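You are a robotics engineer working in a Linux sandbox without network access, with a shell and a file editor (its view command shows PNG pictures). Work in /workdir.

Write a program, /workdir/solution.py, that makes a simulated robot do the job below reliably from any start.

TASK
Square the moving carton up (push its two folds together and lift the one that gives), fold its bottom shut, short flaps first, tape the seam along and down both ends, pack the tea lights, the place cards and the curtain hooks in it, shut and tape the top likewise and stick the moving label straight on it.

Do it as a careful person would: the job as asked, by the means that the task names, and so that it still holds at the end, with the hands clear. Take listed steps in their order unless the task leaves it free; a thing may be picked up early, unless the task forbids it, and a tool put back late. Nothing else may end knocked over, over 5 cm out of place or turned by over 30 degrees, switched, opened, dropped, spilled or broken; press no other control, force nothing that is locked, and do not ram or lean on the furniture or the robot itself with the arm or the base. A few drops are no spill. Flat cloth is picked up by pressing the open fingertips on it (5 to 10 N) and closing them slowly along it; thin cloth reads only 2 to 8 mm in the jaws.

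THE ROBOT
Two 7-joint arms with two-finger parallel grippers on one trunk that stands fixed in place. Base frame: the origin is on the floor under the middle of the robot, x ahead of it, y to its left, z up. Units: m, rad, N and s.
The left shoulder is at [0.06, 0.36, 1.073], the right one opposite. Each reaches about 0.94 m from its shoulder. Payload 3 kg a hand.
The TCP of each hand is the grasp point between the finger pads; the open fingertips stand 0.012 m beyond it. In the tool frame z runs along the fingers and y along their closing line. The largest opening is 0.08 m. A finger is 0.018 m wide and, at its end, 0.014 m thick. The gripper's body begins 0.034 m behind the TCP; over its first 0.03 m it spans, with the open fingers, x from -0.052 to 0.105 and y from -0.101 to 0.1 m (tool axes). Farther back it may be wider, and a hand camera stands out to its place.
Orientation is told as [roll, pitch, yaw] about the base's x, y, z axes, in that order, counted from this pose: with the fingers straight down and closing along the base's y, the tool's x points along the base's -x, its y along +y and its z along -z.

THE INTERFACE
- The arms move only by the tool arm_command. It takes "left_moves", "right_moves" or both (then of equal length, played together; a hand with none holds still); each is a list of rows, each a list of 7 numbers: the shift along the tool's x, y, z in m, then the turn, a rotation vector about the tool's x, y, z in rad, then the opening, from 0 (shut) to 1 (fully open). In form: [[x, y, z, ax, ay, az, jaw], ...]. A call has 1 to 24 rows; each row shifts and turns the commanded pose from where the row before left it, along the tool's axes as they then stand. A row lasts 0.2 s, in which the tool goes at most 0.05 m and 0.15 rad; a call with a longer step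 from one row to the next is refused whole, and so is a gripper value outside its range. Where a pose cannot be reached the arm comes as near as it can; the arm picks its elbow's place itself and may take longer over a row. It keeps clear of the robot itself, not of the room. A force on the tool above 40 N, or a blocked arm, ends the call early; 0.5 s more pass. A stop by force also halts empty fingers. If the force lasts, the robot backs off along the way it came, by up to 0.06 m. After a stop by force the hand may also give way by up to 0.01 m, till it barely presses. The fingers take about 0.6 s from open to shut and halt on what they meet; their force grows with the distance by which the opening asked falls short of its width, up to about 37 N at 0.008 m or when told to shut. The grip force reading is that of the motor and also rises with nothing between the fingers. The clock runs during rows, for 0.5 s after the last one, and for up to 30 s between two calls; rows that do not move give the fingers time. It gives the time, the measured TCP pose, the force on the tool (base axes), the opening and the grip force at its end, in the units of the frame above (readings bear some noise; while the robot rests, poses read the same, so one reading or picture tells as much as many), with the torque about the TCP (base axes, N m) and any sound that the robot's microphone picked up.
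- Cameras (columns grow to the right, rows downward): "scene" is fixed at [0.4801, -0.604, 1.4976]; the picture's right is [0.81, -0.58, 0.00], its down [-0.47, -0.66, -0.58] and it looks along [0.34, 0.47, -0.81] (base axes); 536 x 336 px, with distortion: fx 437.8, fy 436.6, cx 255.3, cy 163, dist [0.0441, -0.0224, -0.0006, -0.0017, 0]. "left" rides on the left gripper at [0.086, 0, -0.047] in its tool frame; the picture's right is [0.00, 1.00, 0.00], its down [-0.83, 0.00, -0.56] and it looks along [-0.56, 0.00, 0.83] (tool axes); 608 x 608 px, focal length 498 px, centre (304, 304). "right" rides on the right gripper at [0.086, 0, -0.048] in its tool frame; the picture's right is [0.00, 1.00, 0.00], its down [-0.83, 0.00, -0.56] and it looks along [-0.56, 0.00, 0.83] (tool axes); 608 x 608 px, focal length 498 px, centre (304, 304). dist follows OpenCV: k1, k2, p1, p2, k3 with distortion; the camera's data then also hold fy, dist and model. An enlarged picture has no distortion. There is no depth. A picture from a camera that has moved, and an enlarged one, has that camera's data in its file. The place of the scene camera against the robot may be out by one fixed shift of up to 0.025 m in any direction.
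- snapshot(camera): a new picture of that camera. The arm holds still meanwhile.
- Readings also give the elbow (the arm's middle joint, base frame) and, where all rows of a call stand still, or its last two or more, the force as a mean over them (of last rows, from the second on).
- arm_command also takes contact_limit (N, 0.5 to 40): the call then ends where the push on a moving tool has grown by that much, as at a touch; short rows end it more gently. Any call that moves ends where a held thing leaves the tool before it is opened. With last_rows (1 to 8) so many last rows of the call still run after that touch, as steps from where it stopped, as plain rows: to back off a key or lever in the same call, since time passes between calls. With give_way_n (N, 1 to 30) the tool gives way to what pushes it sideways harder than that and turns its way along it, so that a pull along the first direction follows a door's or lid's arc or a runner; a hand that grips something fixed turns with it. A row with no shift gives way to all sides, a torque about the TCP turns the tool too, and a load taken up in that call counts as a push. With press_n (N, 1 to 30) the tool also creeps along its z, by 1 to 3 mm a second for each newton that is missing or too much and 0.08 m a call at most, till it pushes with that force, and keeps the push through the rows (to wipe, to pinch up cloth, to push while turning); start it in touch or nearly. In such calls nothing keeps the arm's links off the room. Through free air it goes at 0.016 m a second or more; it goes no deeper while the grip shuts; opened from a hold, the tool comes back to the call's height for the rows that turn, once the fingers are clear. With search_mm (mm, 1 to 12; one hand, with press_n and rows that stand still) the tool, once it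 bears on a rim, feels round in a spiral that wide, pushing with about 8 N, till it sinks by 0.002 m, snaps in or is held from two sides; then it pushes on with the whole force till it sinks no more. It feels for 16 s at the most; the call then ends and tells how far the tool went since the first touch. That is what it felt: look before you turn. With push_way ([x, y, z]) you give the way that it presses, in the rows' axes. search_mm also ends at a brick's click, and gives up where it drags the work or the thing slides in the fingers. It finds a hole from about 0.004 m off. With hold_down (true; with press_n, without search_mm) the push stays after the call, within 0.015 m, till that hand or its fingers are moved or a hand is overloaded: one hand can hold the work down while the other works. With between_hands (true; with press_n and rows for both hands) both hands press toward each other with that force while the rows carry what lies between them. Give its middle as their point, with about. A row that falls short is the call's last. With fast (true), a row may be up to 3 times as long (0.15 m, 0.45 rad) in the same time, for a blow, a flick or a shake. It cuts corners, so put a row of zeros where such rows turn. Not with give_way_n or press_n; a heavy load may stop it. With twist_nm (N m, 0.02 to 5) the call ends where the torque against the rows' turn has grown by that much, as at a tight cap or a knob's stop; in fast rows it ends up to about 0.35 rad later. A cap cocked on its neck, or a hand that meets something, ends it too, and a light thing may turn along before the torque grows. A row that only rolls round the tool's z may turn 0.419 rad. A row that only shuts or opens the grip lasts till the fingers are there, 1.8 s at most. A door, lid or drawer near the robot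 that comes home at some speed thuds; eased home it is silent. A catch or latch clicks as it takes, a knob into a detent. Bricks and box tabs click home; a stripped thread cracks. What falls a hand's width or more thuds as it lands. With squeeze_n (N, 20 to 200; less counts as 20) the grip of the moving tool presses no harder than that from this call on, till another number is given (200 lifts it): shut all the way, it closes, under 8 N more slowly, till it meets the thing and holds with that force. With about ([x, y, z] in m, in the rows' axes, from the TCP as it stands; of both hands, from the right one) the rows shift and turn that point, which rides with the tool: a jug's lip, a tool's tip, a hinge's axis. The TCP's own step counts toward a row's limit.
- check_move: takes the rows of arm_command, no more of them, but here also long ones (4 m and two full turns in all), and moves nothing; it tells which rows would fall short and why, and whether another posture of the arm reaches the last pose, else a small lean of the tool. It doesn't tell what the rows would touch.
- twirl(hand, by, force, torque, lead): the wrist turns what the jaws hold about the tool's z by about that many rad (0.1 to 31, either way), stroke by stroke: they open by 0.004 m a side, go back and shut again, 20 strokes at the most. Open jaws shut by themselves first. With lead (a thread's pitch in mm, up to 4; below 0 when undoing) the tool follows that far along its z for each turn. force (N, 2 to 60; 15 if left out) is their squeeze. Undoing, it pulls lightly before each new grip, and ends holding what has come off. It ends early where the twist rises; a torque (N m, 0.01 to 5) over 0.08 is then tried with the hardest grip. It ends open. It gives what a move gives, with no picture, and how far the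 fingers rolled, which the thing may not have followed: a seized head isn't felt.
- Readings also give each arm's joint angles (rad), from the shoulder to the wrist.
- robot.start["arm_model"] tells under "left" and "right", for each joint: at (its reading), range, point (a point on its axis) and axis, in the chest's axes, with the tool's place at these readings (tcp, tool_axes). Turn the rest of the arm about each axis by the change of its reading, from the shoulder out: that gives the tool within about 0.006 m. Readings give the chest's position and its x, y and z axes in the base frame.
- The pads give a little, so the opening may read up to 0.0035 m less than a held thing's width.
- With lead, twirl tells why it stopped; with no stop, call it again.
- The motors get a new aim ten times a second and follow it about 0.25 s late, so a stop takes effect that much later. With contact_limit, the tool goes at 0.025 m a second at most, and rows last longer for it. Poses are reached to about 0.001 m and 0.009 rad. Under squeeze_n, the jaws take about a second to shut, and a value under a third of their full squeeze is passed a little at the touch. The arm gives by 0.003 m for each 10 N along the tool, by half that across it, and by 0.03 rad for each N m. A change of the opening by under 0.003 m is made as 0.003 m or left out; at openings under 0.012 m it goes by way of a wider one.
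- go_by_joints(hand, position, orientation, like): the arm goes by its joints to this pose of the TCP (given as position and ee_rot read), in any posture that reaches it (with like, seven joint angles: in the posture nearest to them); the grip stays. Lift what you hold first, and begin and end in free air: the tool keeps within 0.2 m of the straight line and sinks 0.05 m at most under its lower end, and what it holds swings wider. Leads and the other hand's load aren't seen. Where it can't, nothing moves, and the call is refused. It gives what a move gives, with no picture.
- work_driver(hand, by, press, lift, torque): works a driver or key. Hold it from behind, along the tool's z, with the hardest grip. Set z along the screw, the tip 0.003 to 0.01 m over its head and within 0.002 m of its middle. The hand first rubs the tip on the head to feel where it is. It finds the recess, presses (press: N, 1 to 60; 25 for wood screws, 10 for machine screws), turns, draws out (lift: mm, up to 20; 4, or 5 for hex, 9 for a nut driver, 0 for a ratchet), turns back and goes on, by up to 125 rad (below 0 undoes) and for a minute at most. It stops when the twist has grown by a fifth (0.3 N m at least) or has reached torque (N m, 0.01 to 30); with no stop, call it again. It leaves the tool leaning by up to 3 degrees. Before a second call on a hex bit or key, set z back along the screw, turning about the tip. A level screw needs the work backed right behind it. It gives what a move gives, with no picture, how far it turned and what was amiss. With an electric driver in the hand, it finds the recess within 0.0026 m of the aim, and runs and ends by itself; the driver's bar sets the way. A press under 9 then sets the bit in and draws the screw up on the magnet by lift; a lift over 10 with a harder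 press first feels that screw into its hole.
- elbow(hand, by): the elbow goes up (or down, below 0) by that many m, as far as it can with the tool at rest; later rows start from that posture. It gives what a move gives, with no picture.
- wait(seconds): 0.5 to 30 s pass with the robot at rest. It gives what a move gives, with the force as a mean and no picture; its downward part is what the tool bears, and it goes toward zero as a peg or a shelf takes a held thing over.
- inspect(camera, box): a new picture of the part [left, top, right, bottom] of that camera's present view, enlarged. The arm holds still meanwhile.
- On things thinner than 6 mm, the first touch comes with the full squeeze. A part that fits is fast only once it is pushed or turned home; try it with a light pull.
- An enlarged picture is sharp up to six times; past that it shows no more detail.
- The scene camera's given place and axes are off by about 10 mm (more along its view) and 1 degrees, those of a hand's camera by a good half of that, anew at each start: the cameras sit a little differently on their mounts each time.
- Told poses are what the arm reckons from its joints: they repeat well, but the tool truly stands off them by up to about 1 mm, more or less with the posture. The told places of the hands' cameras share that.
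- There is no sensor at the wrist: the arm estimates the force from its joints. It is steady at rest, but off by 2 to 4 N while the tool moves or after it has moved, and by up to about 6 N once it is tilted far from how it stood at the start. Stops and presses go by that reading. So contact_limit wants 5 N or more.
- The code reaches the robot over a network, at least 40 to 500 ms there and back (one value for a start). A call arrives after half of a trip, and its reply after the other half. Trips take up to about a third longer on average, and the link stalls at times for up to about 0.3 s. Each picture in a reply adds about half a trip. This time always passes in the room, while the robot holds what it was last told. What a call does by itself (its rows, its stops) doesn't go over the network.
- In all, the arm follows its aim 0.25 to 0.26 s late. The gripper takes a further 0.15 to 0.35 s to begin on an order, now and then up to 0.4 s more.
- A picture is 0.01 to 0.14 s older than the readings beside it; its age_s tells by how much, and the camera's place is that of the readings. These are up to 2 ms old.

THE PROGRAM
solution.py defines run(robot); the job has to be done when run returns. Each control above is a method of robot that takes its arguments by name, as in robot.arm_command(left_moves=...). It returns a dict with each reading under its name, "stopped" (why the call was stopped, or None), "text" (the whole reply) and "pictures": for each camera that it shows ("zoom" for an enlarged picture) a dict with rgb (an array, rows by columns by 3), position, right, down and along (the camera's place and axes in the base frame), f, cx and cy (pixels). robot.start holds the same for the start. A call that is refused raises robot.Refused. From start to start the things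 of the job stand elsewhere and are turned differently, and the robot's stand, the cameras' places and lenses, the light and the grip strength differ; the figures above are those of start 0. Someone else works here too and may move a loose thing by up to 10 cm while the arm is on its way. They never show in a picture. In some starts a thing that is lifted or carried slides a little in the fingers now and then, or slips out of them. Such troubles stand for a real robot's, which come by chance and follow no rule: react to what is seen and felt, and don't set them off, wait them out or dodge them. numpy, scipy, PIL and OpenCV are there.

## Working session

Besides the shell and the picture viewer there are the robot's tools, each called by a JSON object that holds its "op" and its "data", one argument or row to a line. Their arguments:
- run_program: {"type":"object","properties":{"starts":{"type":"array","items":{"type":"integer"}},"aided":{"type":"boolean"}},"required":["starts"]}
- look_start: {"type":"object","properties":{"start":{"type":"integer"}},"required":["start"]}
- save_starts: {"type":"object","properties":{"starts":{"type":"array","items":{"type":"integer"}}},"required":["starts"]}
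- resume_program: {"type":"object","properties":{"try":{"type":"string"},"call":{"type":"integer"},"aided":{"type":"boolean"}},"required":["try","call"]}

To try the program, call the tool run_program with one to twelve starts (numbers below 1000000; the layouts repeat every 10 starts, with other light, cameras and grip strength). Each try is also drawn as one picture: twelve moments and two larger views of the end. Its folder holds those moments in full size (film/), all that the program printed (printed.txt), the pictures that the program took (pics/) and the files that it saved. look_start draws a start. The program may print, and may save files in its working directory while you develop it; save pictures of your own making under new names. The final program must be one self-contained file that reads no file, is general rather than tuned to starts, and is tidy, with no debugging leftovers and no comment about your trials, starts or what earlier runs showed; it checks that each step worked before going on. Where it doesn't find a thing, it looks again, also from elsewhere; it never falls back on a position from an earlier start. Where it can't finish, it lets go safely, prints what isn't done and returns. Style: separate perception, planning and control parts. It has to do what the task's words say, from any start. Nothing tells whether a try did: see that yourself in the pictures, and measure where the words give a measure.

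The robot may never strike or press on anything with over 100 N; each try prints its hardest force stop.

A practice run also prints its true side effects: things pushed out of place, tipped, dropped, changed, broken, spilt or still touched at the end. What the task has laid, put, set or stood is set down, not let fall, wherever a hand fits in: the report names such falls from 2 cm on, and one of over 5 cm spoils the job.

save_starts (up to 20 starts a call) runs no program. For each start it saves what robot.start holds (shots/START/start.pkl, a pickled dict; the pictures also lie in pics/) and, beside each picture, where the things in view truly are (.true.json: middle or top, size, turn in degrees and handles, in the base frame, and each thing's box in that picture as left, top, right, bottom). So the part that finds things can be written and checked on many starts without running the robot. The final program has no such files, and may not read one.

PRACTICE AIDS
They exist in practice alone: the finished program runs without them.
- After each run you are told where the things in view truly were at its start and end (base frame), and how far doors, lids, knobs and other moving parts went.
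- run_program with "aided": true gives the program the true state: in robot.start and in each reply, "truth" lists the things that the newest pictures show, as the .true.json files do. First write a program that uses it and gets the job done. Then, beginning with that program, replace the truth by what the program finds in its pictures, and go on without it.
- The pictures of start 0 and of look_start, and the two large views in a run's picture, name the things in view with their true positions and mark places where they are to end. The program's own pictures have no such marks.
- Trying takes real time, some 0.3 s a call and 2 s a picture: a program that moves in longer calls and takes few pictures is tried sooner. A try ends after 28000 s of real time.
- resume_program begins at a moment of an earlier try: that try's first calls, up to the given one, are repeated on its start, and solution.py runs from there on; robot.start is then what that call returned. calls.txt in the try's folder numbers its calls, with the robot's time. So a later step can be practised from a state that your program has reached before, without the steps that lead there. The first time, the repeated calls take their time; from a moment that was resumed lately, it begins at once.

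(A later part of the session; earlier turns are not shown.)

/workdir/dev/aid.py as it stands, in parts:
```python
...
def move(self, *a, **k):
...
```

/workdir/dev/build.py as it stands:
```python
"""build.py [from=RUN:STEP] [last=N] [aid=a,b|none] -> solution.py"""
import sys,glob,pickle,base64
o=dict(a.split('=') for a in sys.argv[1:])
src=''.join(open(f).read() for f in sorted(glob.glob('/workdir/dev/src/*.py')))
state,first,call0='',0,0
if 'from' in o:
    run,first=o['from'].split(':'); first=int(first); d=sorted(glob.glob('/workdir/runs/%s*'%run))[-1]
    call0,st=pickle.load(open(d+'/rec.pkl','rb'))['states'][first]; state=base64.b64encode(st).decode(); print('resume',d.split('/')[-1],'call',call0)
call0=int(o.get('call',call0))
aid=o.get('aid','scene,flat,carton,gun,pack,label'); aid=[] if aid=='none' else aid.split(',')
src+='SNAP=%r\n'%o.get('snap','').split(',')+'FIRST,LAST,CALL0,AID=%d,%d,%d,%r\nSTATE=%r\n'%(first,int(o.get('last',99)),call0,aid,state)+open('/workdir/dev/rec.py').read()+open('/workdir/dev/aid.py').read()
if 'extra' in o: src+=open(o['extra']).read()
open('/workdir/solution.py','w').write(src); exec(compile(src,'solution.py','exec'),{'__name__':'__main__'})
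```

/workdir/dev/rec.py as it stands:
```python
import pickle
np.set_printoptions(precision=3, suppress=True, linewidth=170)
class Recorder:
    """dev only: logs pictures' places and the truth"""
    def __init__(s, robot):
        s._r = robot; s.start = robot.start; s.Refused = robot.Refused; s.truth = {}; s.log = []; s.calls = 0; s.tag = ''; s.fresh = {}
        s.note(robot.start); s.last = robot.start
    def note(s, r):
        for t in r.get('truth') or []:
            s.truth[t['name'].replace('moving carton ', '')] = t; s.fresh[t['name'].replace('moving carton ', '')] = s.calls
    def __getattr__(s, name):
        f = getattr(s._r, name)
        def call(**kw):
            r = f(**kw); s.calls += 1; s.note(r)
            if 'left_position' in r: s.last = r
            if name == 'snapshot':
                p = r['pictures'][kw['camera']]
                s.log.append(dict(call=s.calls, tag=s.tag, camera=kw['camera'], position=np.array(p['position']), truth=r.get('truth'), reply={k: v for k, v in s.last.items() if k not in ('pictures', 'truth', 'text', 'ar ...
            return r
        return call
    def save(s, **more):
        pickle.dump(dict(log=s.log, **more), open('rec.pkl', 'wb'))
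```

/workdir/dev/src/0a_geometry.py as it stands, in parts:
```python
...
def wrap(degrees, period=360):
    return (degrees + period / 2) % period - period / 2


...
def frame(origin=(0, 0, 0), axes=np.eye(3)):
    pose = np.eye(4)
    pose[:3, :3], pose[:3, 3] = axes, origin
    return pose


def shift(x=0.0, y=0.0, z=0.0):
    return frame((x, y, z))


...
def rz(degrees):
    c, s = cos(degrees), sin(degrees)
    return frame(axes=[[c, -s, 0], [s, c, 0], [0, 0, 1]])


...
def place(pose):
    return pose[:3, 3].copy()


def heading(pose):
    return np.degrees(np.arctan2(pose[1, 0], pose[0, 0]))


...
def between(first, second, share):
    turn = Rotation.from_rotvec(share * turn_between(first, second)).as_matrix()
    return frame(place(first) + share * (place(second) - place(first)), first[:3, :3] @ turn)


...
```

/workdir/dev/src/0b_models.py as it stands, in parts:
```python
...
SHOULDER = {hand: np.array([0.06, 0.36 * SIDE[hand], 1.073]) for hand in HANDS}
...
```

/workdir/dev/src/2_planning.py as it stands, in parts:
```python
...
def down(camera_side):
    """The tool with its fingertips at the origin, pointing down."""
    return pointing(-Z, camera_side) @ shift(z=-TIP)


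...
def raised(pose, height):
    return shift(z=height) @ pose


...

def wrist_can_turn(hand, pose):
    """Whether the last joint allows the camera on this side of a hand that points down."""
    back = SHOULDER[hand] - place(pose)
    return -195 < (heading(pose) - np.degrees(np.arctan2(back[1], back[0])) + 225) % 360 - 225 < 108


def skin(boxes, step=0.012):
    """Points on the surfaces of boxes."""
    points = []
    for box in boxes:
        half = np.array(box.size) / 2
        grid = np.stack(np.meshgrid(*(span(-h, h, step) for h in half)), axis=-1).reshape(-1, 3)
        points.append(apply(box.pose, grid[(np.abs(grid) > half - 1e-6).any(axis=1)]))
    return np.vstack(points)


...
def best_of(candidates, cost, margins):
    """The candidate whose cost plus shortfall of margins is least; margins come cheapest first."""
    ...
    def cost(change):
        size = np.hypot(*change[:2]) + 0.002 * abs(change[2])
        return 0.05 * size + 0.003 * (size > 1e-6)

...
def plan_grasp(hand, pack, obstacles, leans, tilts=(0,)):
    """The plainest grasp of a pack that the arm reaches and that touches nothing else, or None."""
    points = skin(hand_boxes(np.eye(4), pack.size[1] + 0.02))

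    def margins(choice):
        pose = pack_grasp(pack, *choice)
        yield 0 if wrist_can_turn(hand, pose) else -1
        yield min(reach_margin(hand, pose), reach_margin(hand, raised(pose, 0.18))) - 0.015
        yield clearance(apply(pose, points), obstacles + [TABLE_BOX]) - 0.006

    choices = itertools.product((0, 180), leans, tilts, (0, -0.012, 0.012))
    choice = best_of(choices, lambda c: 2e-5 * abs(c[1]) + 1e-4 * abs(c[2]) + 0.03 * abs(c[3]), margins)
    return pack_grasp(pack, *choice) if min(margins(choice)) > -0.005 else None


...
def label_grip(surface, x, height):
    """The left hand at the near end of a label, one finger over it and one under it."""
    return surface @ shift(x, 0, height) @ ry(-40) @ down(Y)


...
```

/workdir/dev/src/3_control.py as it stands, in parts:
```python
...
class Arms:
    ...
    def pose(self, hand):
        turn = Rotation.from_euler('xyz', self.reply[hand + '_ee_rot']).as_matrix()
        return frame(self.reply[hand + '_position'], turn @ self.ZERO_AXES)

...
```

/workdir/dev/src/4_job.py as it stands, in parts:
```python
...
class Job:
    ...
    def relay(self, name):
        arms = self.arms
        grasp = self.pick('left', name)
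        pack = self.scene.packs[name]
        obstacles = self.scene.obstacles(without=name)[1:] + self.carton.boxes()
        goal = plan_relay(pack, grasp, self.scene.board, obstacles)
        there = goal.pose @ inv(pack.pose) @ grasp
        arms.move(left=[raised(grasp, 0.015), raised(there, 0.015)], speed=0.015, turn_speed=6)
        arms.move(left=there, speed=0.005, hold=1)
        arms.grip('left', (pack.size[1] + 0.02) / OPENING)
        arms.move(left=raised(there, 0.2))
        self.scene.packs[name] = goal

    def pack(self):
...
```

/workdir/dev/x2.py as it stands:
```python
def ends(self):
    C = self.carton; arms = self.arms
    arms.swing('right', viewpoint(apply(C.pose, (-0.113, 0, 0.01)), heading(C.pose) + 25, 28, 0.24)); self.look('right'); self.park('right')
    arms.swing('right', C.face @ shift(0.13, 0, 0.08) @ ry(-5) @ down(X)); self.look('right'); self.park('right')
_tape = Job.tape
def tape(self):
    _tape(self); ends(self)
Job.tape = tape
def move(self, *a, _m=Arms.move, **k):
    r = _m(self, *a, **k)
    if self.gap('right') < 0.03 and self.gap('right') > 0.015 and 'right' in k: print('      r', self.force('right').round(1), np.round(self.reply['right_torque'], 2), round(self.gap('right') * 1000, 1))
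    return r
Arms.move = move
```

{"op": "resume_program", "data": {
  "try": "055_start20",
  "call": 85,
  "aided": true
}}

```text
start 20: the program ran to its end; ended at 529 s after 114 calls; force stops 0; side effects: curtain hooks is still touched; picture: runs/064_start20/film.png
truly, at the start (base frame, m): moving carton middle [0.738, -0.127, 0.742], turned -94.0 degrees; tea lights middle [0.657, 0.07, 0.77], turned -7.0 degrees; moving carton inside top [0.693, -0.124, 0.823], turned -94.0 degrees; place cards middle [0.636, 0.19, 0.764], turned -93.0 degrees; curtain hooks middle [0.721, 0.186, 0.766], turned -84.0 degrees; moving label middle [0.851, 0.138, 0.824], turned -89.0 degrees; moving carton back bottom flap middle [0.637, -0.281, 0.751], turned to 0.0 degrees (shut 90.0, open 0.0); moving carton back wall middle [0.728, -0.286, 0.751], turned to 178.0 degrees (shut 90.0, open 0.0); moving carton front bottom flap middle [0.647, -0.121, 0.742], turned to 0.0 degrees (shut 90.0, open 0.0); moving carton left bottom flap middle [0.652, -0.091, 0.748], turned to 0.0 degrees (shut 90.0, open 0.0); black felt board middle [0.771, 0.147, 0.744], turned -89.0 degrees; moving carton left wall middle [0.74, -0.097, 0.748], turned to 2.0 degrees (shut 90.0, open 0.0); moving carton back top flap middle [0.819, -0.292, 0.751], turned to 0.0 degrees (shut 90.0, open 0.0); label feeder middle [0.877, 0.138, 0.786], turned -89.0 degrees; red tape gun middle [0.749, -0.506, 0.769], turned -11.0 degrees; moving carton front top flap middle [0.829, -0.132, 0.742], turned to 0.0 degrees (shut 90.0, open 0.0)
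truly, at the end (base frame, m): moving carton middle [0.667, -0.089, 0.792], turned -6.0 degrees; tea lights middle [0.594, -0.169, 0.768], turned -98.0 degrees; place cards middle [0.667, -0.163, 0.76], turned -96.0 degrees; curtain hooks middle [0.661, -0.173, 0.864], turned 83.0 degrees; moving label middle [0.851, 0.138, 0.824], turned -89.0 degrees; moving carton front top flap middle [0.669, -0.07, 0.879], turned to -27.8 degrees (shut 90.0, open 0.0); moving carton left top flap middle [0.551, -0.16, 0.88], turned to 0.0 degrees (shut 90.0, open 0.0); moving carton right top flap middle [0.774, -0.182, 0.88], turned to -0.4 degrees (shut 90.0, open 0.0); moving carton back wall middle [0.657, -0.253, 0.792], turned to 92.3 degrees (shut 90.0, open 0.0); moving carton left wall middle [0.551, -0.16, 0.792], turned to 87.7 degrees (shut 90.0, open 0.0); moving carton back bottom flap middle [0.661, -0.212, 0.742], turned to 90.0 degrees (shut 90.0, open 0.0); moving carton right wall middle [0.773, -0.182, 0.792], turned to 87.7 degrees (shut 90.0, open 0.0); moving carton front bottom flap middle [0.663, -0.13, 0.742], turned to 90.1 degrees (shut 90.0, open 0.0); moving carton left bottom flap middle [0.591, -0.162, 0.745], turned to 89.8 degrees (shut 90.0, open 0.0); moving carton right bottom flap middle [0.733, -0.18, 0.745], turned to 89.8 degrees (shut 90.0, open 0.0); black felt board middle [0.771, 0.147, 0.744], turned -89.0 degrees
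truly, parts that move: moving carton back bottom flap turns from 90 (shut) to 0 (open) degrees: 0 at the start, 0 to 90.3 on the way, 90 at the end; moving carton back wall turns from 90 (shut) to 0 (open) degrees: 178 at the start, 92.3 to 178 on the way, 92.3 at the end; moving carton front bottom flap turns from 90 (shut) to 0 (open) degrees: 0 at the start, 0 to 90.3 on the way, 90.1 at the end; moving carton left bottom flap turns from 90 (shut) to 0 (open) degrees: 0 at the start, 0 to 90 on the way, 89.8 at the end; moving carton left wall turns from 90 (shut) to 0 (open) degrees: 2 at the start, 2 to 87.7 on the way, 87.7 at the end; moving carton back top flap turns from 90 (shut) to 0 (open) degrees: 0 at the start, -60 to 1.2 on the way, -28.6 at the end; moving carton front top flap turns from 90 (shut) to 0 (open) degrees: 0 at the start, -58.7 to 1.7 on the way, -27.8 at the end; moving carton right bottom flap turns from 90 (shut) to 0 (open) degrees: 88.8 at the start, 88.8 to 90 on the way, 89.8 at the end
0] 
  gun in hand off [-1.  3.  0.] [-2.  1.  1.] 0
  carton (0.682 -0.221 0.871|-5) off [0 0] corner 88 [88, 88, 52, 51] tilt 90
   #97 tape:1029  l F[ 1 -1 13] e[ 0 -1  8] 
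   #98 tape:1031  l F[ 1 -1 14] e[ 0 -1  8] 
   #99 tape:1032  l F[ 1 -1 13] e[ 0 -1  8] r F[ 8  0 -5] e[2 0 0] 
   #101 tape:1033  l F[ 2 -1 12] e[ 0 -1  7] r F[ 3 -1  4] e[1 1 4] rip rip,
   #102 tape:1034  r F[ 4 -1  5] e[1 1 4] 
  carton (0.682 -0.219 0.871|-5) off [1 2] corner 88 [90, 90, 90, 90] tilt 90
   #105 tape:1037  r F[3 0 4] e[0 0 4] 
   #106 tape:1038  l F[-2  1 14] e[ 0 -1  8] r F[3 0 3] e[0 1 4] 
   #107 tape:1040  l F[-2  0 16] e[0 0 8] r F[4 0 4] e[0 0 4] rip
   #108 tape:1040  l F[-2  0 16] e[0 0 8] rip rip,
   #110 tape:1040  l F[-2  0 16] e[0 0 8] rip rip,
   #111 tape:1040  l F[-2  0 16] e[0 0 8] rip rip,
   #112 tape:1040  l F[-2  0 16] e[0 0 8] 
   #113 tape:1040  l F[-2  0 16] e[0 0 8] rip
   #114 tape:1040  l F[ 3 -1 15] e[1 0 8] rip
   #115 tape:1040  l F[ 3 -1 15] e[1 0 8] rip
   #116 tape:1041  l F[ 1  0 16] e[1 0 8] snap
  carton (0.683 -0.218 0.871|-5) off [1 1] corner 88 [90, 89, 90, 90] tilt 90
== 5 turn the carton over (call 127, 364 s)
   #129 turn_over:1056  l F[-3 10  4] e[2 6 1] r F[ 2 -9 -1] e[-1 -6  0] 
   #130 turn_over:1057  l F[ 0 11 -1] e[ 2  5 -1] r F[  3 -11  -1] e[ 0 -6 -1] 
   #132 turn_over:1058  l F[-1  9  7] e[3 5 3] r F[  1 -12   6] e[-1 -7  2] 
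   #135 turn_over:1062  l F[-2 13  2] e[2 7 0] r F[  2 -12   4] e[ 1 -6  1] 
   #136 turn_over:1063  l F[-5  9 -1] e[ 1  7 -1] r F[  3 -10   0] e[ 1 -6  0] 
   #137 turn_over:1064  l F[-5 10  3] e[1 6 1] r F[ 3 -9  5] e[ 1 -6  3] 
  carton (0.662 -0.170 0.793|-6) off [2 0] corner 92 [0, None, 1, 0] tilt 90
== 6 spread the long flaps (call 144, 403 s)
  carton (0.662 -0.171 0.793|-6) off [ 0 -1] corner 92 [0, None, -27, -28] tilt 90
== 7 pack the three packs (call 152, 417 s)
  tea lights (0.657 0.070 0.770|-7) guess (0.657 0.070 0.770|-7)
  carton (0.663 -0.171 0.793|-6) off [1 0] corner 92 [0, None, -27, -28] tilt 90
  place cards (0.636 0.190 0.764|-93) guess (0.636 0.190 0.764|-93)
  carton (0.662 -0.171 0.793|-6) off [-1  0] corner 92 [0, None, -27, -28] tilt 90
  curtain hooks (0.721 0.186 0.766|-84) guess (0.721 0.186 0.766|-84)
  curtain hooks (0.638 0.070 0.766|-89) guess (0.637 0.070 0.766|-89)
FAILED Trouble('the right hand fell short by 0.071 m and 1 degrees') [('pack', 1125), ('move', 1257), ('move', 779)] [-0.1 -0.5 -0.2  2.3 -0.1  1.3 -0.3] [-0.9  1.7  1.6  1.9 -1.6  1.4 -3.6]
```

```bash
cd /workdir; sed -n 1120,1130p runs/064_start20/solution.py; python3 dev/show.py 500 3 064 f9 f10 -1 -6 -5 -2
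```

```text
            under = PACK_SIZES['place cards'][2] - 0.002 if 'place cards' in self.packed else 0
            path = stow_path(self.carton, name, under)
            above = grasp.copy()
            above[2, 3] = path[0][2, 3]
            arms.move(right=[above, path[0]], speed=0.03, turn_speed=6)
            arms.move(right=path[1:], speed=0.01, turn_speed=4.5, hold=1)
            arms.grip('right', (PACK_SIZES[name][1] + 0.009) / OPENING)
            arms.move(right=[path[-1] @ shift(z=-0.018), *path[-3::-1]], speed=0.015, turn_speed=6)
            del self.scene.packs[name]
            self.packed.append(name)
            self.park()
/workdir/runs/064_start20 (1500, 813)
```

View /workdir/v/a.png

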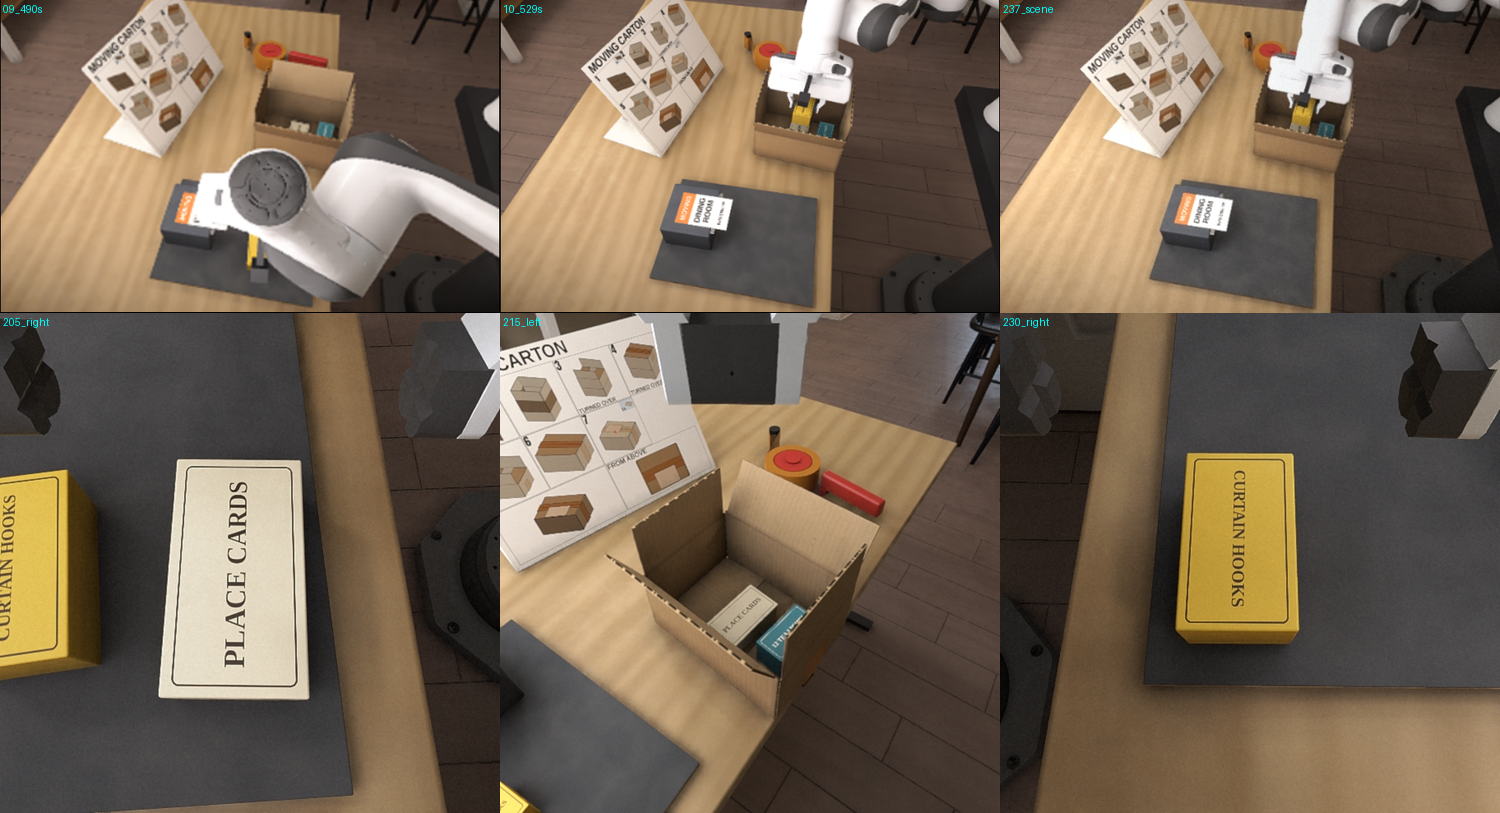

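```bash
cd /workdir; python3 - <<'E'
s=open('dev/src/2_planning.py').read()
a=s.index("def wrist_can_turn"); b=s.index("def skin")
s=s[:a]+'''def wrist_angle(hand, pose):
    """About where the last joint stands for a hand that points down."""
    back = SHOULDER[hand] - place(pose)
    return (heading(pose) - np.degrees(np.arctan2(back[1], back[0])) + 225) % 360 - 225


def wrist_can_turn(hand, pose):
    return -195 < wrist_angle(hand, pose) < 108


def turning_way(hand, start, goal):
    """Waypoints for a hand that points down, turning the way that its last joint allows."""
    turn = wrap(heading(goal) - heading(start))
    turn += 360 * round((wrist_angle(hand, goal) - wrist_angle(hand, start) - turn) / 360)
    unturned = goal.copy()
    unturned[:3, :3] = rz(-turn)[:3, :3] @ goal[:3, :3]
    way = [between(start, unturned, share) for share in (1 / 3, 2 / 3)]
    return [frame(place(pose), rz(turn * share)[:3, :3] @ pose[:3, :3]) for pose, share in zip(way, (1 / 3, 2 / 3))] + [goal]


'''+s[b:]
s=s.replace("""    choice = best_of(choices, lambda c: 2e-5 * abs(c[1]) + 1e-4 * abs(c[2]) + 0.03 * abs(c[3]), margins)
""","""    choice = best_of(choices, cost, margins)
""").replace("""    choices = itertools.product((0, 180), leans""","""    def cost(choice):
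        turn, lean, tilt, offset = choice
        return 1e-6 * abs(wrap(heading(pack.pose) + turn - 90)) + 2e-5 * abs(lean) + 1e-4 * abs(tilt) + 0.03 * abs(offset)

    choices = itertools.product((0, 180), leans""")
open('dev/src/2_planning.py','w').write(s)
s=open('dev/src/4_job.py').read()
s=s.replace("arms.move(right=[above, path[0]], speed=0.03","arms.move(right=[above, *turning_way('right', above, path[0])], speed=0.03")
s=s.replace("arms.move(left=[raised(grasp, 0.015), raised(there, 0.015)], speed","arms.move(left=[raised(grasp, 0.015), *turning_way('left', raised(grasp, 0.015), raised(there, 0.015))], speed")
open('dev/src/4_job.py','w').write(s)
E
python3 dev/build.py from=064:7
```

```text
resume 064_start20 call 152
```

{"op": "resume_program", "data": {
  "try": "064_start20",
  "call": 152,
  "aided": true
}}

```text
start 20: the program ran to its end; ended at 863 s after 152 calls; force stops 0; side effects: moving label is still touched; picture: runs/065_start20/film.png
truly, at the start (base frame, m): moving carton middle [0.738, -0.127, 0.742], turned -94.0 degrees; tea lights middle [0.657, 0.07, 0.77], turned -7.0 degrees; moving carton inside top [0.693, -0.124, 0.823], turned -94.0 degrees; place cards middle [0.636, 0.19, 0.764], turned -93.0 degrees; curtain hooks middle [0.721, 0.186, 0.766], turned -84.0 degrees; moving label middle [0.851, 0.138, 0.824], turned -89.0 degrees; moving carton back bottom flap middle [0.637, -0.281, 0.751], turned to 0.0 degrees (shut 90.0, open 0.0); moving carton back wall middle [0.728, -0.286, 0.751], turned to 178.0 degrees (shut 90.0, open 0.0); moving carton front bottom flap middle [0.647, -0.121, 0.742], turned to 0.0 degrees (shut 90.0, open 0.0); moving carton left bottom flap middle [0.652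, -0.091, 0.748], turned to 0.0 degrees (shut 90.0, open 0.0); black felt board middle [0.771, 0.147, 0.744], turned -89.0 degrees; moving carton left wall middle [0.74, -0.097, 0.748], turned to 2.0 degrees (shut 90.0, open 0.0); moving carton back top flap middle [0.819, -0.292, 0.751], turned to 0.0 degrees (shut 90.0, open 0.0); label feeder middle [0.877, 0.138, 0.786], turned -89.0 degrees; red tape gun middle [0.749, -0.506, 0.769], turned -11.0 degrees; moving carton front top flap middle [0.829, -0.132, 0.742], turned to 0.0 degrees (shut 90.0, open 0.0)
truly, at the end (base frame, m): moving carton middle [0.666, -0.092, 0.792], turned -6.0 degrees; moving label middle [0.671, -0.135, 0.845], turned -95.0 degrees; moving carton front top flap middle [0.662, -0.132, 0.843], turned to 90.2 degrees (shut 90.0, open 0.0); moving carton right top flap middle [0.731, -0.182, 0.839], turned to 89.9 degrees (shut 90.0, open 0.0); moving carton back top flap middle [0.66, -0.215, 0.843], turned to 90.0 degrees (shut 90.0, open 0.0); moving carton right wall middle [0.772, -0.185, 0.792], turned to 87.7 degrees (shut 90.0, open 0.0); moving carton left top flap middle [0.59, -0.165, 0.839], turned to 89.9 degrees (shut 90.0, open 0.0); moving carton left wall middle [0.549, -0.163, 0.792], turned to 87.7 degrees (shut 90.0, open 0.0); black felt board middle [0.771, 0.147, 0.744], turned -89.0 degrees; label feeder middle [0.878, 0.138, 0.786], turned -89.0 degrees; carton leaflet middle [1.077, -0.267, 0.873], turned -102.0 degrees
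truly, parts that move: moving carton back bottom flap turns from 90 (shut) to 0 (open) degrees: 0 at the start, 0 to 90.3 on the way, 90 at the end; moving carton back wall turns from 90 (shut) to 0 (open) degrees: 178 at the start, 92.3 to 178 on the way, 92.3 at the end; moving carton front bottom flap turns from 90 (shut) to 0 (open) degrees: 0 at the start, 0 to 90.3 on the way, 90 at the end; moving carton left bottom flap turns from 90 (shut) to 0 (open) degrees: 0 at the start, 0 to 90 on the way, 89.7 at the end; moving carton left wall turns from 90 (shut) to 0 (open) degrees: 2 at the start, 2 to 87.7 on the way, 87.7 at the end; moving carton back top flap turns from 90 (shut) to 0 (open) degrees: 0 at the start, -60 to 90.3 on the way, 90 at the end; moving carton front top flap turns from 90 (shut) to 0 (open) degrees: 0 at the start, -58.7 to 90.3 on the way, 90.2 at the end; moving carton right bottom flap turns from 90 (shut) to 0 (open) degrees: 88.8 at the start, 88.8 to 90 on the way, 89.7 at the end
66|-84) guess (0.721 0.186 0.766|-84)
  curtain hooks (0.638 0.069 0.766|-89) guess (0.637 0.070 0.766|-89)
  carton (0.663 -0.171 0.793|-6) off [0 0] corner 92 [0, None, -27, -28] tilt 90
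== 8 fold the top shut (call 204, 538 s)
  carton (0.667 -0.172 0.793|-6) off [ 4 -1] corner 92 [0, None, -27, -28] tilt 90
  carton (0.662 -0.172 0.793|-6) off [-5 -1] corner 92 [58, None, -27, -28] tilt 90
  carton (0.662 -0.172 0.793|-6) off [0 0] corner 92 [94, 93, -27, -28] tilt 90
   #224 tuck_short_flaps:977  l F[-2  4  6] e[1 1 3] 
  carton (0.662 -0.172 0.793|-6) off [0 0] corner 92 [88, None, 38, -28] tilt 90
   #233 fold_long_flaps:991  l F[-1  2  7] e[ 0 -1  3] 
   #234 fold_long_flaps:993  l F[-1  1  8] e[0 0 3] 
   #238 fold_long_flaps:996  l F[0 1 7] e[0 0 3] 
  carton (0.663 -0.175 0.793|-6) off [ 1 -3] corner 92 [88, None, 52, 50] tilt 90
== 9 tape the top (call 244, 718 s)
  gun (0.882 -0.588 0.769|-101) guess (0.880 -0.588 0.769|-101)
  gun in hand off [0. 2. 0.] [-1.  1.  1.] 0
  carton (0.663 -0.175 0.793|-6) off [0 0] corner 92 [88, 88, 52, 50] tilt 90
   #256 tape:1047  l F[-1  1 12] e[ 0 -1  7] 
   #257 tape:1049  l F[-2  1 12] e[ 0 -1  7] 
   #258 tape:1050  l F[-2  1 12] e[ 0 -1  7] r F[ 9  1 -3] e[ 1 -1  0] rip rip, snap,
   #260 tape:1051  l F[-1  0 12] e[ 0 -1  7] rip rip,
  carton (0.663 -0.175 0.793|-6) off [0 0] corner 92 [90, 90, 90, 90] tilt 90
   #265 tape:1056  l F[-6  3 12] e[0 0 7] 
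   #266 tape:1058  l F[-6  3 12] e[0 0 7] rip
   #267 tape:1058  l F[-6  3 12] e[0 0 7] rip rip,
   #269 tape:1058  l F[-6  3 12] e[0 0 7] rip rip,
   #270 tape:1058  l F[-6  2 12] e[0 0 7] rip rip,
   #271 tape:1058  l F[-6  2 12] e[0 0 7] 
   #272 tape:1058  l F[-6  2 12] e[0 0 7] 
   #273 tape:1058  l F[-2  0 11] e[1 0 7] rip
   #274 tape:1058  l F[-2  0 11] e[1 0 7] rip rip, snap,
   #275 tape:1059  l F[-2  1 12] e[1 0 7] snap
  carton (0.664 -0.175 0.793|-6) off [1 0] corner 92 [89, None, 90, 90] tilt 90
== 10 stick the label on (call 286, 821 s)
   #291 label:1160  l F[-2  2 10] e[2 0 7] 
   #296 label:1166  l F[1 1 8] e[2 0 2] 
   #299 label:1169  l F[1 2 8] e[2 0 2] 
   #300 label:1171  l F[1 1 8] e[2 1 2] r F[-5  2 10] e[1 1 5] 
   #301 label:1172  r F[-4  2 10] e[1 1 5] 
   #302 label:1173  r F[-4  3 10] e[1 1 5] 
   #303 label:1174  r F[-3  4 10] e[1 1 5] 
FAILED Trouble('the left hand fell short by 0.049 m and 0 degrees') [('label', 1174), ('move', 1275), ('move', 797)] [ 1.1  0.4 -0.4  2.1 -1.   0.3 -0. ] [ 0.6  0.9 -0.4  1.3  0.4  1.4 -3. ]
```

```bash
cd /workdir; sed -n 1170,1176p runs/065_start20/solution.py; python3 dev/show.py 500 3 065 -7 -6 -5 -3 -2 -1
```

```text
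                         label_dab(surface, 0.07, 0.06), label_dab(surface, 0.03, 0.01)], jaws={'right': 0.4}, speed=0.03)
        arms.move(right=label_dab(surface, 0.03, -0.004), speed=0.004, hold=2)
        arms.move(left=[(label_grip(surface, -0.037, 0.026), 0.1), (label_grip(surface, -0.036, 0.03), 0.2)], speed=0.005, hold=3)
        arms.move(left=label_grip(surface, -0.065, 0.03), speed=0.003)
        arms.move(left=[label_grip(surface, -0.09, 0.06), shift(y=0.1) @ label_grip(surface, -0.09, 0.14)], speed=0.03)
        self.park('left')
        for x in (0.045, 0.015, -0.015, -0.045):
/workdir/runs/065_start20 (1500, 1000)
```

View /workdir/v/a.png

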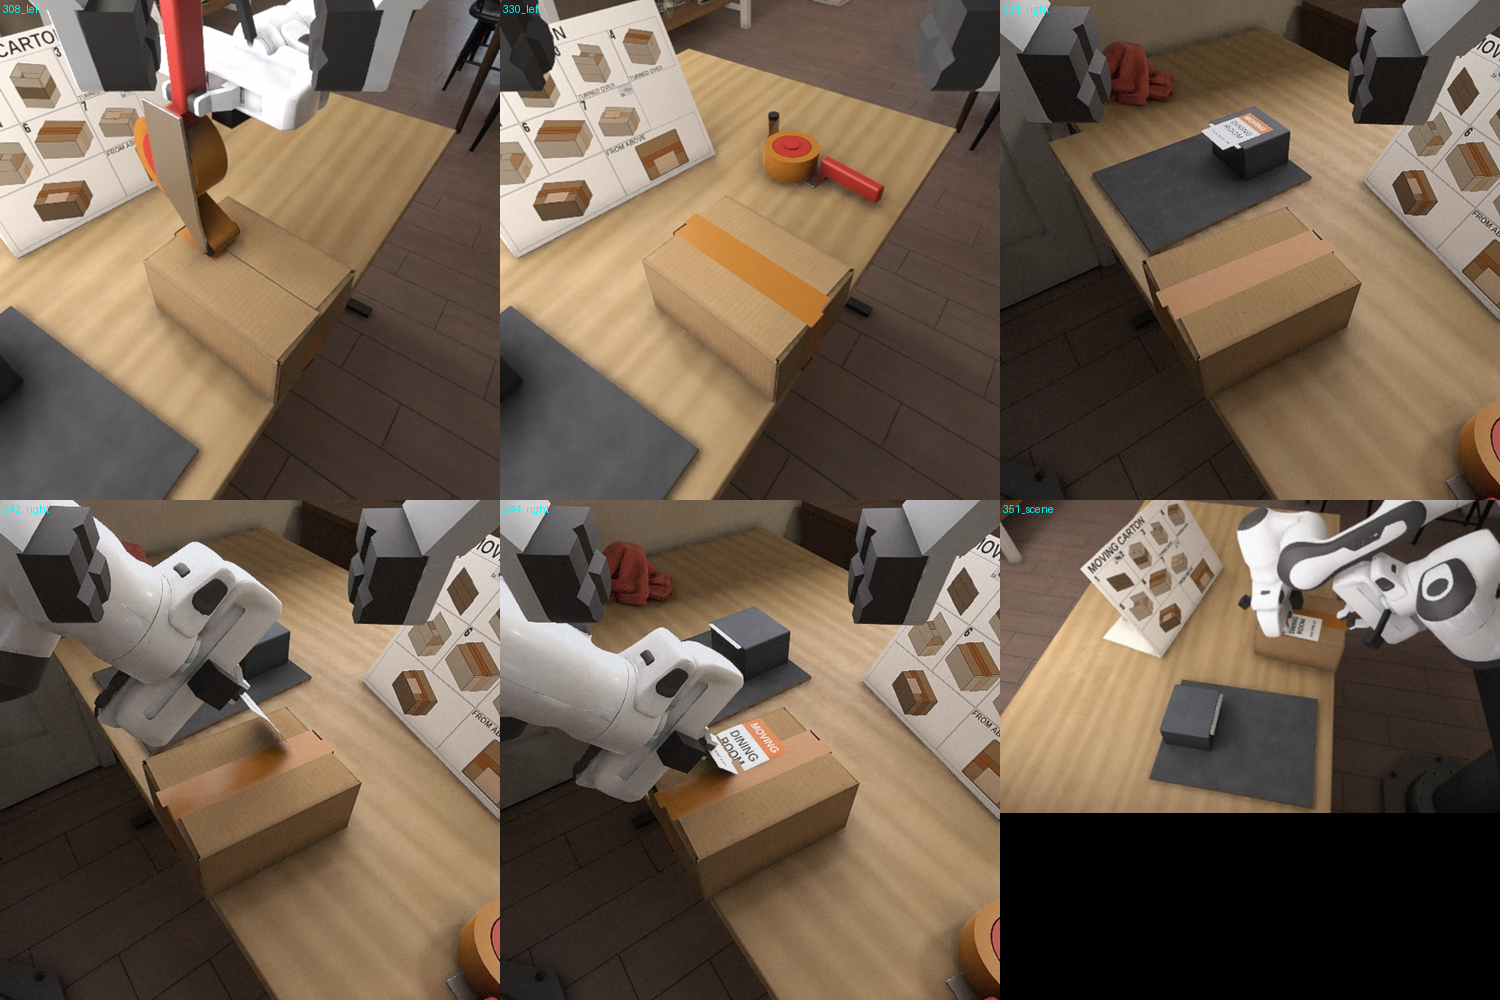

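```bash
cd /workdir; python3 - <<'E'
s=open('dev/src/4_job.py').read()
s=s.replace("arms.move(left=[label_grip(surface, -0.09, 0.06), shift(y=0.1) @ label_grip(surface, -0.09, 0.14)], speed=0.03)",
"arms.move(left=[label_grip(surface, -0.07, 0.06), shift(y=0.12) @ label_grip(surface, -0.05, 0.14)], speed=0.03)")
open('dev/src/4_job.py','w').write(s)
s=open('dev/x2.py').read()
s=s.replace("28, 0.24","38, 0.24")
open('dev/x2.py','w').write(s)
E
python3 dev/build.py from=065:9 extra=dev/x2.py
```

```text
resume 065_start20 call 244
```

{"op": "resume_program", "data": {
  "try": "065_start20",
  "call": 244,
  "aided": true
}}

```text
start 20: the program ran to its end; ended at 878 s after 66 calls; force stops 0; side effects: moving label is still touched; picture: runs/066_start20/film.png
truly, at the start (base frame, m): moving carton middle [0.738, -0.127, 0.742], turned -94.0 degrees; tea lights middle [0.657, 0.07, 0.77], turned -7.0 degrees; moving carton inside top [0.693, -0.124, 0.823], turned -94.0 degrees; place cards middle [0.636, 0.19, 0.764], turned -93.0 degrees; curtain hooks middle [0.721, 0.186, 0.766], turned -84.0 degrees; moving label middle [0.851, 0.138, 0.824], turned -89.0 degrees; moving carton back bottom flap middle [0.637, -0.281, 0.751], turned to 0.0 degrees (shut 90.0, open 0.0); moving carton back wall middle [0.728, -0.286, 0.751], turned to 178.0 degrees (shut 90.0, open 0.0); moving carton front bottom flap middle [0.647, -0.121, 0.742], turned to 0.0 degrees (shut 90.0, open 0.0); moving carton left bottom flap middle [0.652, -0.091, 0.748], turned to 0.0 degrees (shut 90.0, open 0.0); black felt board middle [0.771, 0.147, 0.744], turned -89.0 degrees; moving carton left wall middle [0.74, -0.097, 0.748], turned to 2.0 degrees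 (shut 90.0, open 0.0); moving carton back top flap middle [0.819, -0.292, 0.751], turned to 0.0 degrees (shut 90.0, open 0.0); label feeder middle [0.877, 0.138, 0.786], turned -89.0 degrees; red tape gun middle [0.749, -0.506, 0.769], turned -11.0 degrees; moving carton front top flap middle [0.829, -0.132, 0.742], turned to 0.0 degrees (shut 90.0, open 0.0)
truly, at the end (base frame, m): moving carton middle [0.677, -0.092, 0.792], turned -5.0 degrees; moving label middle [0.683, -0.134, 0.846], turned -95.0 degrees; moving carton front top flap middle [0.673, -0.132, 0.843], turned to 90.2 degrees (shut 90.0, open 0.0); moving carton right top flap middle [0.744, -0.181, 0.839], turned to 89.9 degrees (shut 90.0, open 0.0); moving carton back top flap middle [0.672, -0.215, 0.843], turned to 90.0 degrees (shut 90.0, open 0.0); moving carton right wall middle [0.784, -0.184, 0.792], turned to 87.6 degrees (shut 90.0, open 0.0); moving carton left top flap middle [0.602, -0.166, 0.839], turned to 89.9 degrees (shut 90.0, open 0.0); moving carton left wall middle [0.561, -0.164, 0.792], turned to 87.6 degrees (shut 90.0, open 0.0); black felt board middle [0.772, 0.147, 0.744], turned -89.0 degrees; label feeder middle [0.878, 0.138, 0.786], turned -89.0 degrees; carton leaflet middle [1.077, -0.267, 0.873], turned -102.0 degrees
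truly, parts that move: moving carton back bottom flap turns from 90 (shut) to 0 (open) degrees: 0 at the start, 0 to 90 on the way, 90 at the end; moving carton back wall turns from 90 (shut) to 0 (open) degrees: 178 at the start, 92.3 to 178 on the way, 92.4 at the end; moving carton front bottom flap turns from 90 (shut) to 0 (open) degrees: 0 at the start, 0 to 90.1 on the way, 90 at the end; moving carton left bottom flap turns from 90 (shut) to 0 (open) degrees: 0 at the start, 0 to 89.8 on the way, 89.7 at the end; moving carton left wall turns from 90 (shut) to 0 (open) degrees: 2 at the start, 2 to 87.7 on the way, 87.6 at the end; moving carton back top flap turns from 90 (shut) to 0 (open) degrees: 0 at the start, -28.6 to 90.3 on the way, 90 at the end; moving carton front top flap turns from 90 (shut) to 0 (open) degrees: 0 at the start, -27.8 to 90.3 on the way, 90.2 at the end; moving carton left top flap turns from 90 (shut) to 0 (open) degrees: 0 at the start, 0 to 98.7 on the way, 89.9 at the end
0 0] 
      r [-1.4  2.3 -6. ] [-0.3   0.25  0.1 ] 21.9
      r [ 1.9  2.2 -5.3] [-0.13 -0.32  0.25] 21.9
  gun in hand off [0. 1. 0.] [-2.  0.  1.] 0
  carton (0.673 -0.174 0.793|-5) off [10  2] corner 92 [88, 88, 52, 50] tilt 90
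   #256 tape:1047  l F[-3  2 13] e[ 0 -1  7] 
   #257 tape:1049  l F[-3  2 14] e[ 0 -1  7] 
      r [ 3.   0.3 -1.6] [-0.53 -0.19  0.43] 21.9
   #258 tape:1050  l F[-3  1 13] e[ 0 -1  7] r F[ 8  3 -4] e[1 0 0] rip rip, snap,
      r [ 7.9  2.6 -3.5] [-0.14 -1.11  0.48] 21.9
   #260 tape:1051  l F[-2  1 13] e[ 0 -1  7] rip rip,
      r [3.8 1.1 4.1] [-0.15 -0.22  0.39] 21.9
  carton (0.673 -0.174 0.793|-5) off [0 0] corner 92 [90, 90, 90, 90] tilt 90
   #264 tape:1055  r F[4 2 5] e[1 0 2] 
   #265 tape:1056  l F[-2  2 13] e[0 1 7] r F[4 2 5] e[1 0 2] 
   #266 tape:1058  l F[-2  2 13] e[0 1 7] rip
      r [1.3 1.8 5. ] [-0.34 -0.21  0.03] 21.9
   #267 tape:1058  l F[-2  2 13] e[0 1 7] r F[4 1 5] e[1 0 2] rip rip,
      r [4.5 1.1 4.8] [-0.32 -0.71  0.53] 21.9
   #269 tape:1058  l F[-2  2 13] e[0 1 7] rip rip,
      r [ 0.9 -0.1 -0.5] [-0.13 -0.63  0.36] 22.2
   #270 tape:1058  l F[-2  2 14] e[0 1 7] rip rip,
      r [ 3.   1.3 -0.1] [-0.15 -0.67  0.36] 21.9
   #271 tape:1058  l F[-2  2 14] e[0 1 7] 
      r [ 2.4  0.7 -3.9] [-0.13 -0.01  0.37] 21.9
   #272 tape:1058  l F[-2  2 14] e[0 1 7] 
      r [ 3.5  1.3 -2.6] [-0.3  -0.05  0.47] 21.9
   #273 tape:1058  l F[ 1  0 13] e[2 1 7] rip
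      r [-3.5  1.9 -1.2] [-0.31  0.61  0.51] 22.2
   #274 tape:1058  l F[ 1  0 13] e[2 1 7] rip rip, snap,
      r [-2.5  2.  -4.3] [-0.02  0.49  0.49] 22.2
   #275 tape:1059  l F[ 0  1 14] e[2 1 7] snap
      r [ 4.   0.1 -3.5] [-0.24 -0.02  0.55] 22.2
   #278 tape:1062  r F[ 6  2 -3] e[1 0 1] 
      r [ 5.9  2.3 -2.7] [-0.29 -0.06  0.74] 22.2
      r [ 1.1  2.5 -4.4] [-0.4   0.41  0.02] 21.9
      r [0.6 2.3 1. ] [-0.55 -0.41  0.05] 21.9
  carton (0.674 -0.174 0.793|-5) off [1 0] corner 92 [89, None, 90, 90] tilt 90
== 10 stick the label on (call 292, 837 s)
   #297 label:1160  l F[-2  0  9] e[1 0 5] 
   #302 label:1166  l F[-1  3  7] e[2 0 3] 
   #305 label:1169  l F[-1  3  6] e[2 1 3] 
   #306 label:1171  r F[-5  2 13] e[0 0 5] 
   #307 label:1172  r F[-5  3 13] e[1 1 5] 
   #308 label:1173  r F[-4  3 13] e[1 1 5] 
   #309 label:1174  r F[-3  3 12] e[1 1 5] 
FAILED Trouble('the left hand fell short by 0.093 m and 0 degrees') [('label', 1174), ('move', 1312), ('move', 1275)] [ 1.   0.5 -0.3  1.9 -0.9  0.3 -0.1] [ 0.6  0.9 -0.4  1.2  0.4  1.4 -3. ]
```

```bash
cd /workdir; head -12 runs/066_start20/printed.txt; ls runs/066_start20/pics/*.png | xargs -n1 basename | tr '\n' ' '; python3 dev/show.py 500 3 066 -10 -9 -6 -5 -2 -1
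```

```text
== 9 tape the top (call 244, 720 s)
  gun (0.882 -0.588 0.769|-101) guess (0.880 -0.588 0.769|-101)
      r [ 1.3  0.8 -4. ] [-0.08  0.42  0.08] 21.9
   #251 take_gun:1020  r F[-1  2 -6] e[0 0 0] 
      r [-1.4  2.3 -6. ] [-0.3   0.25  0.1 ] 21.9
      r [ 1.9  2.2 -5.3] [-0.13 -0.32  0.25] 21.9
  gun in hand off [0. 1. 0.] [-2.  0.  1.] 0
  carton (0.673 -0.174 0.793|-5) off [10  2] corner 92 [88, 88, 52, 50] tilt 90
   #256 tape:1047  l F[-3  2 13] e[ 0 -1  7] 
   #257 tape:1049  l F[-3  2 14] e[ 0 -1  7] 
      r [ 3.   0.3 -1.6] [-0.53 -0.19  0.43] 21.9
   #258 tape:1050  l F[-3  1 13] e[ 0 -1  7] r F[ 8  3 -4] e[1 0 0] rip rip, snap,
292_right.png 300_left.png 310_left.png 332_left.png 333_right.png 336_right.png 339_right.png 343_left.png 350_right.png 352_right.png 360_scene.png /workdir/runs/066_start20 (1500, 1000)
```

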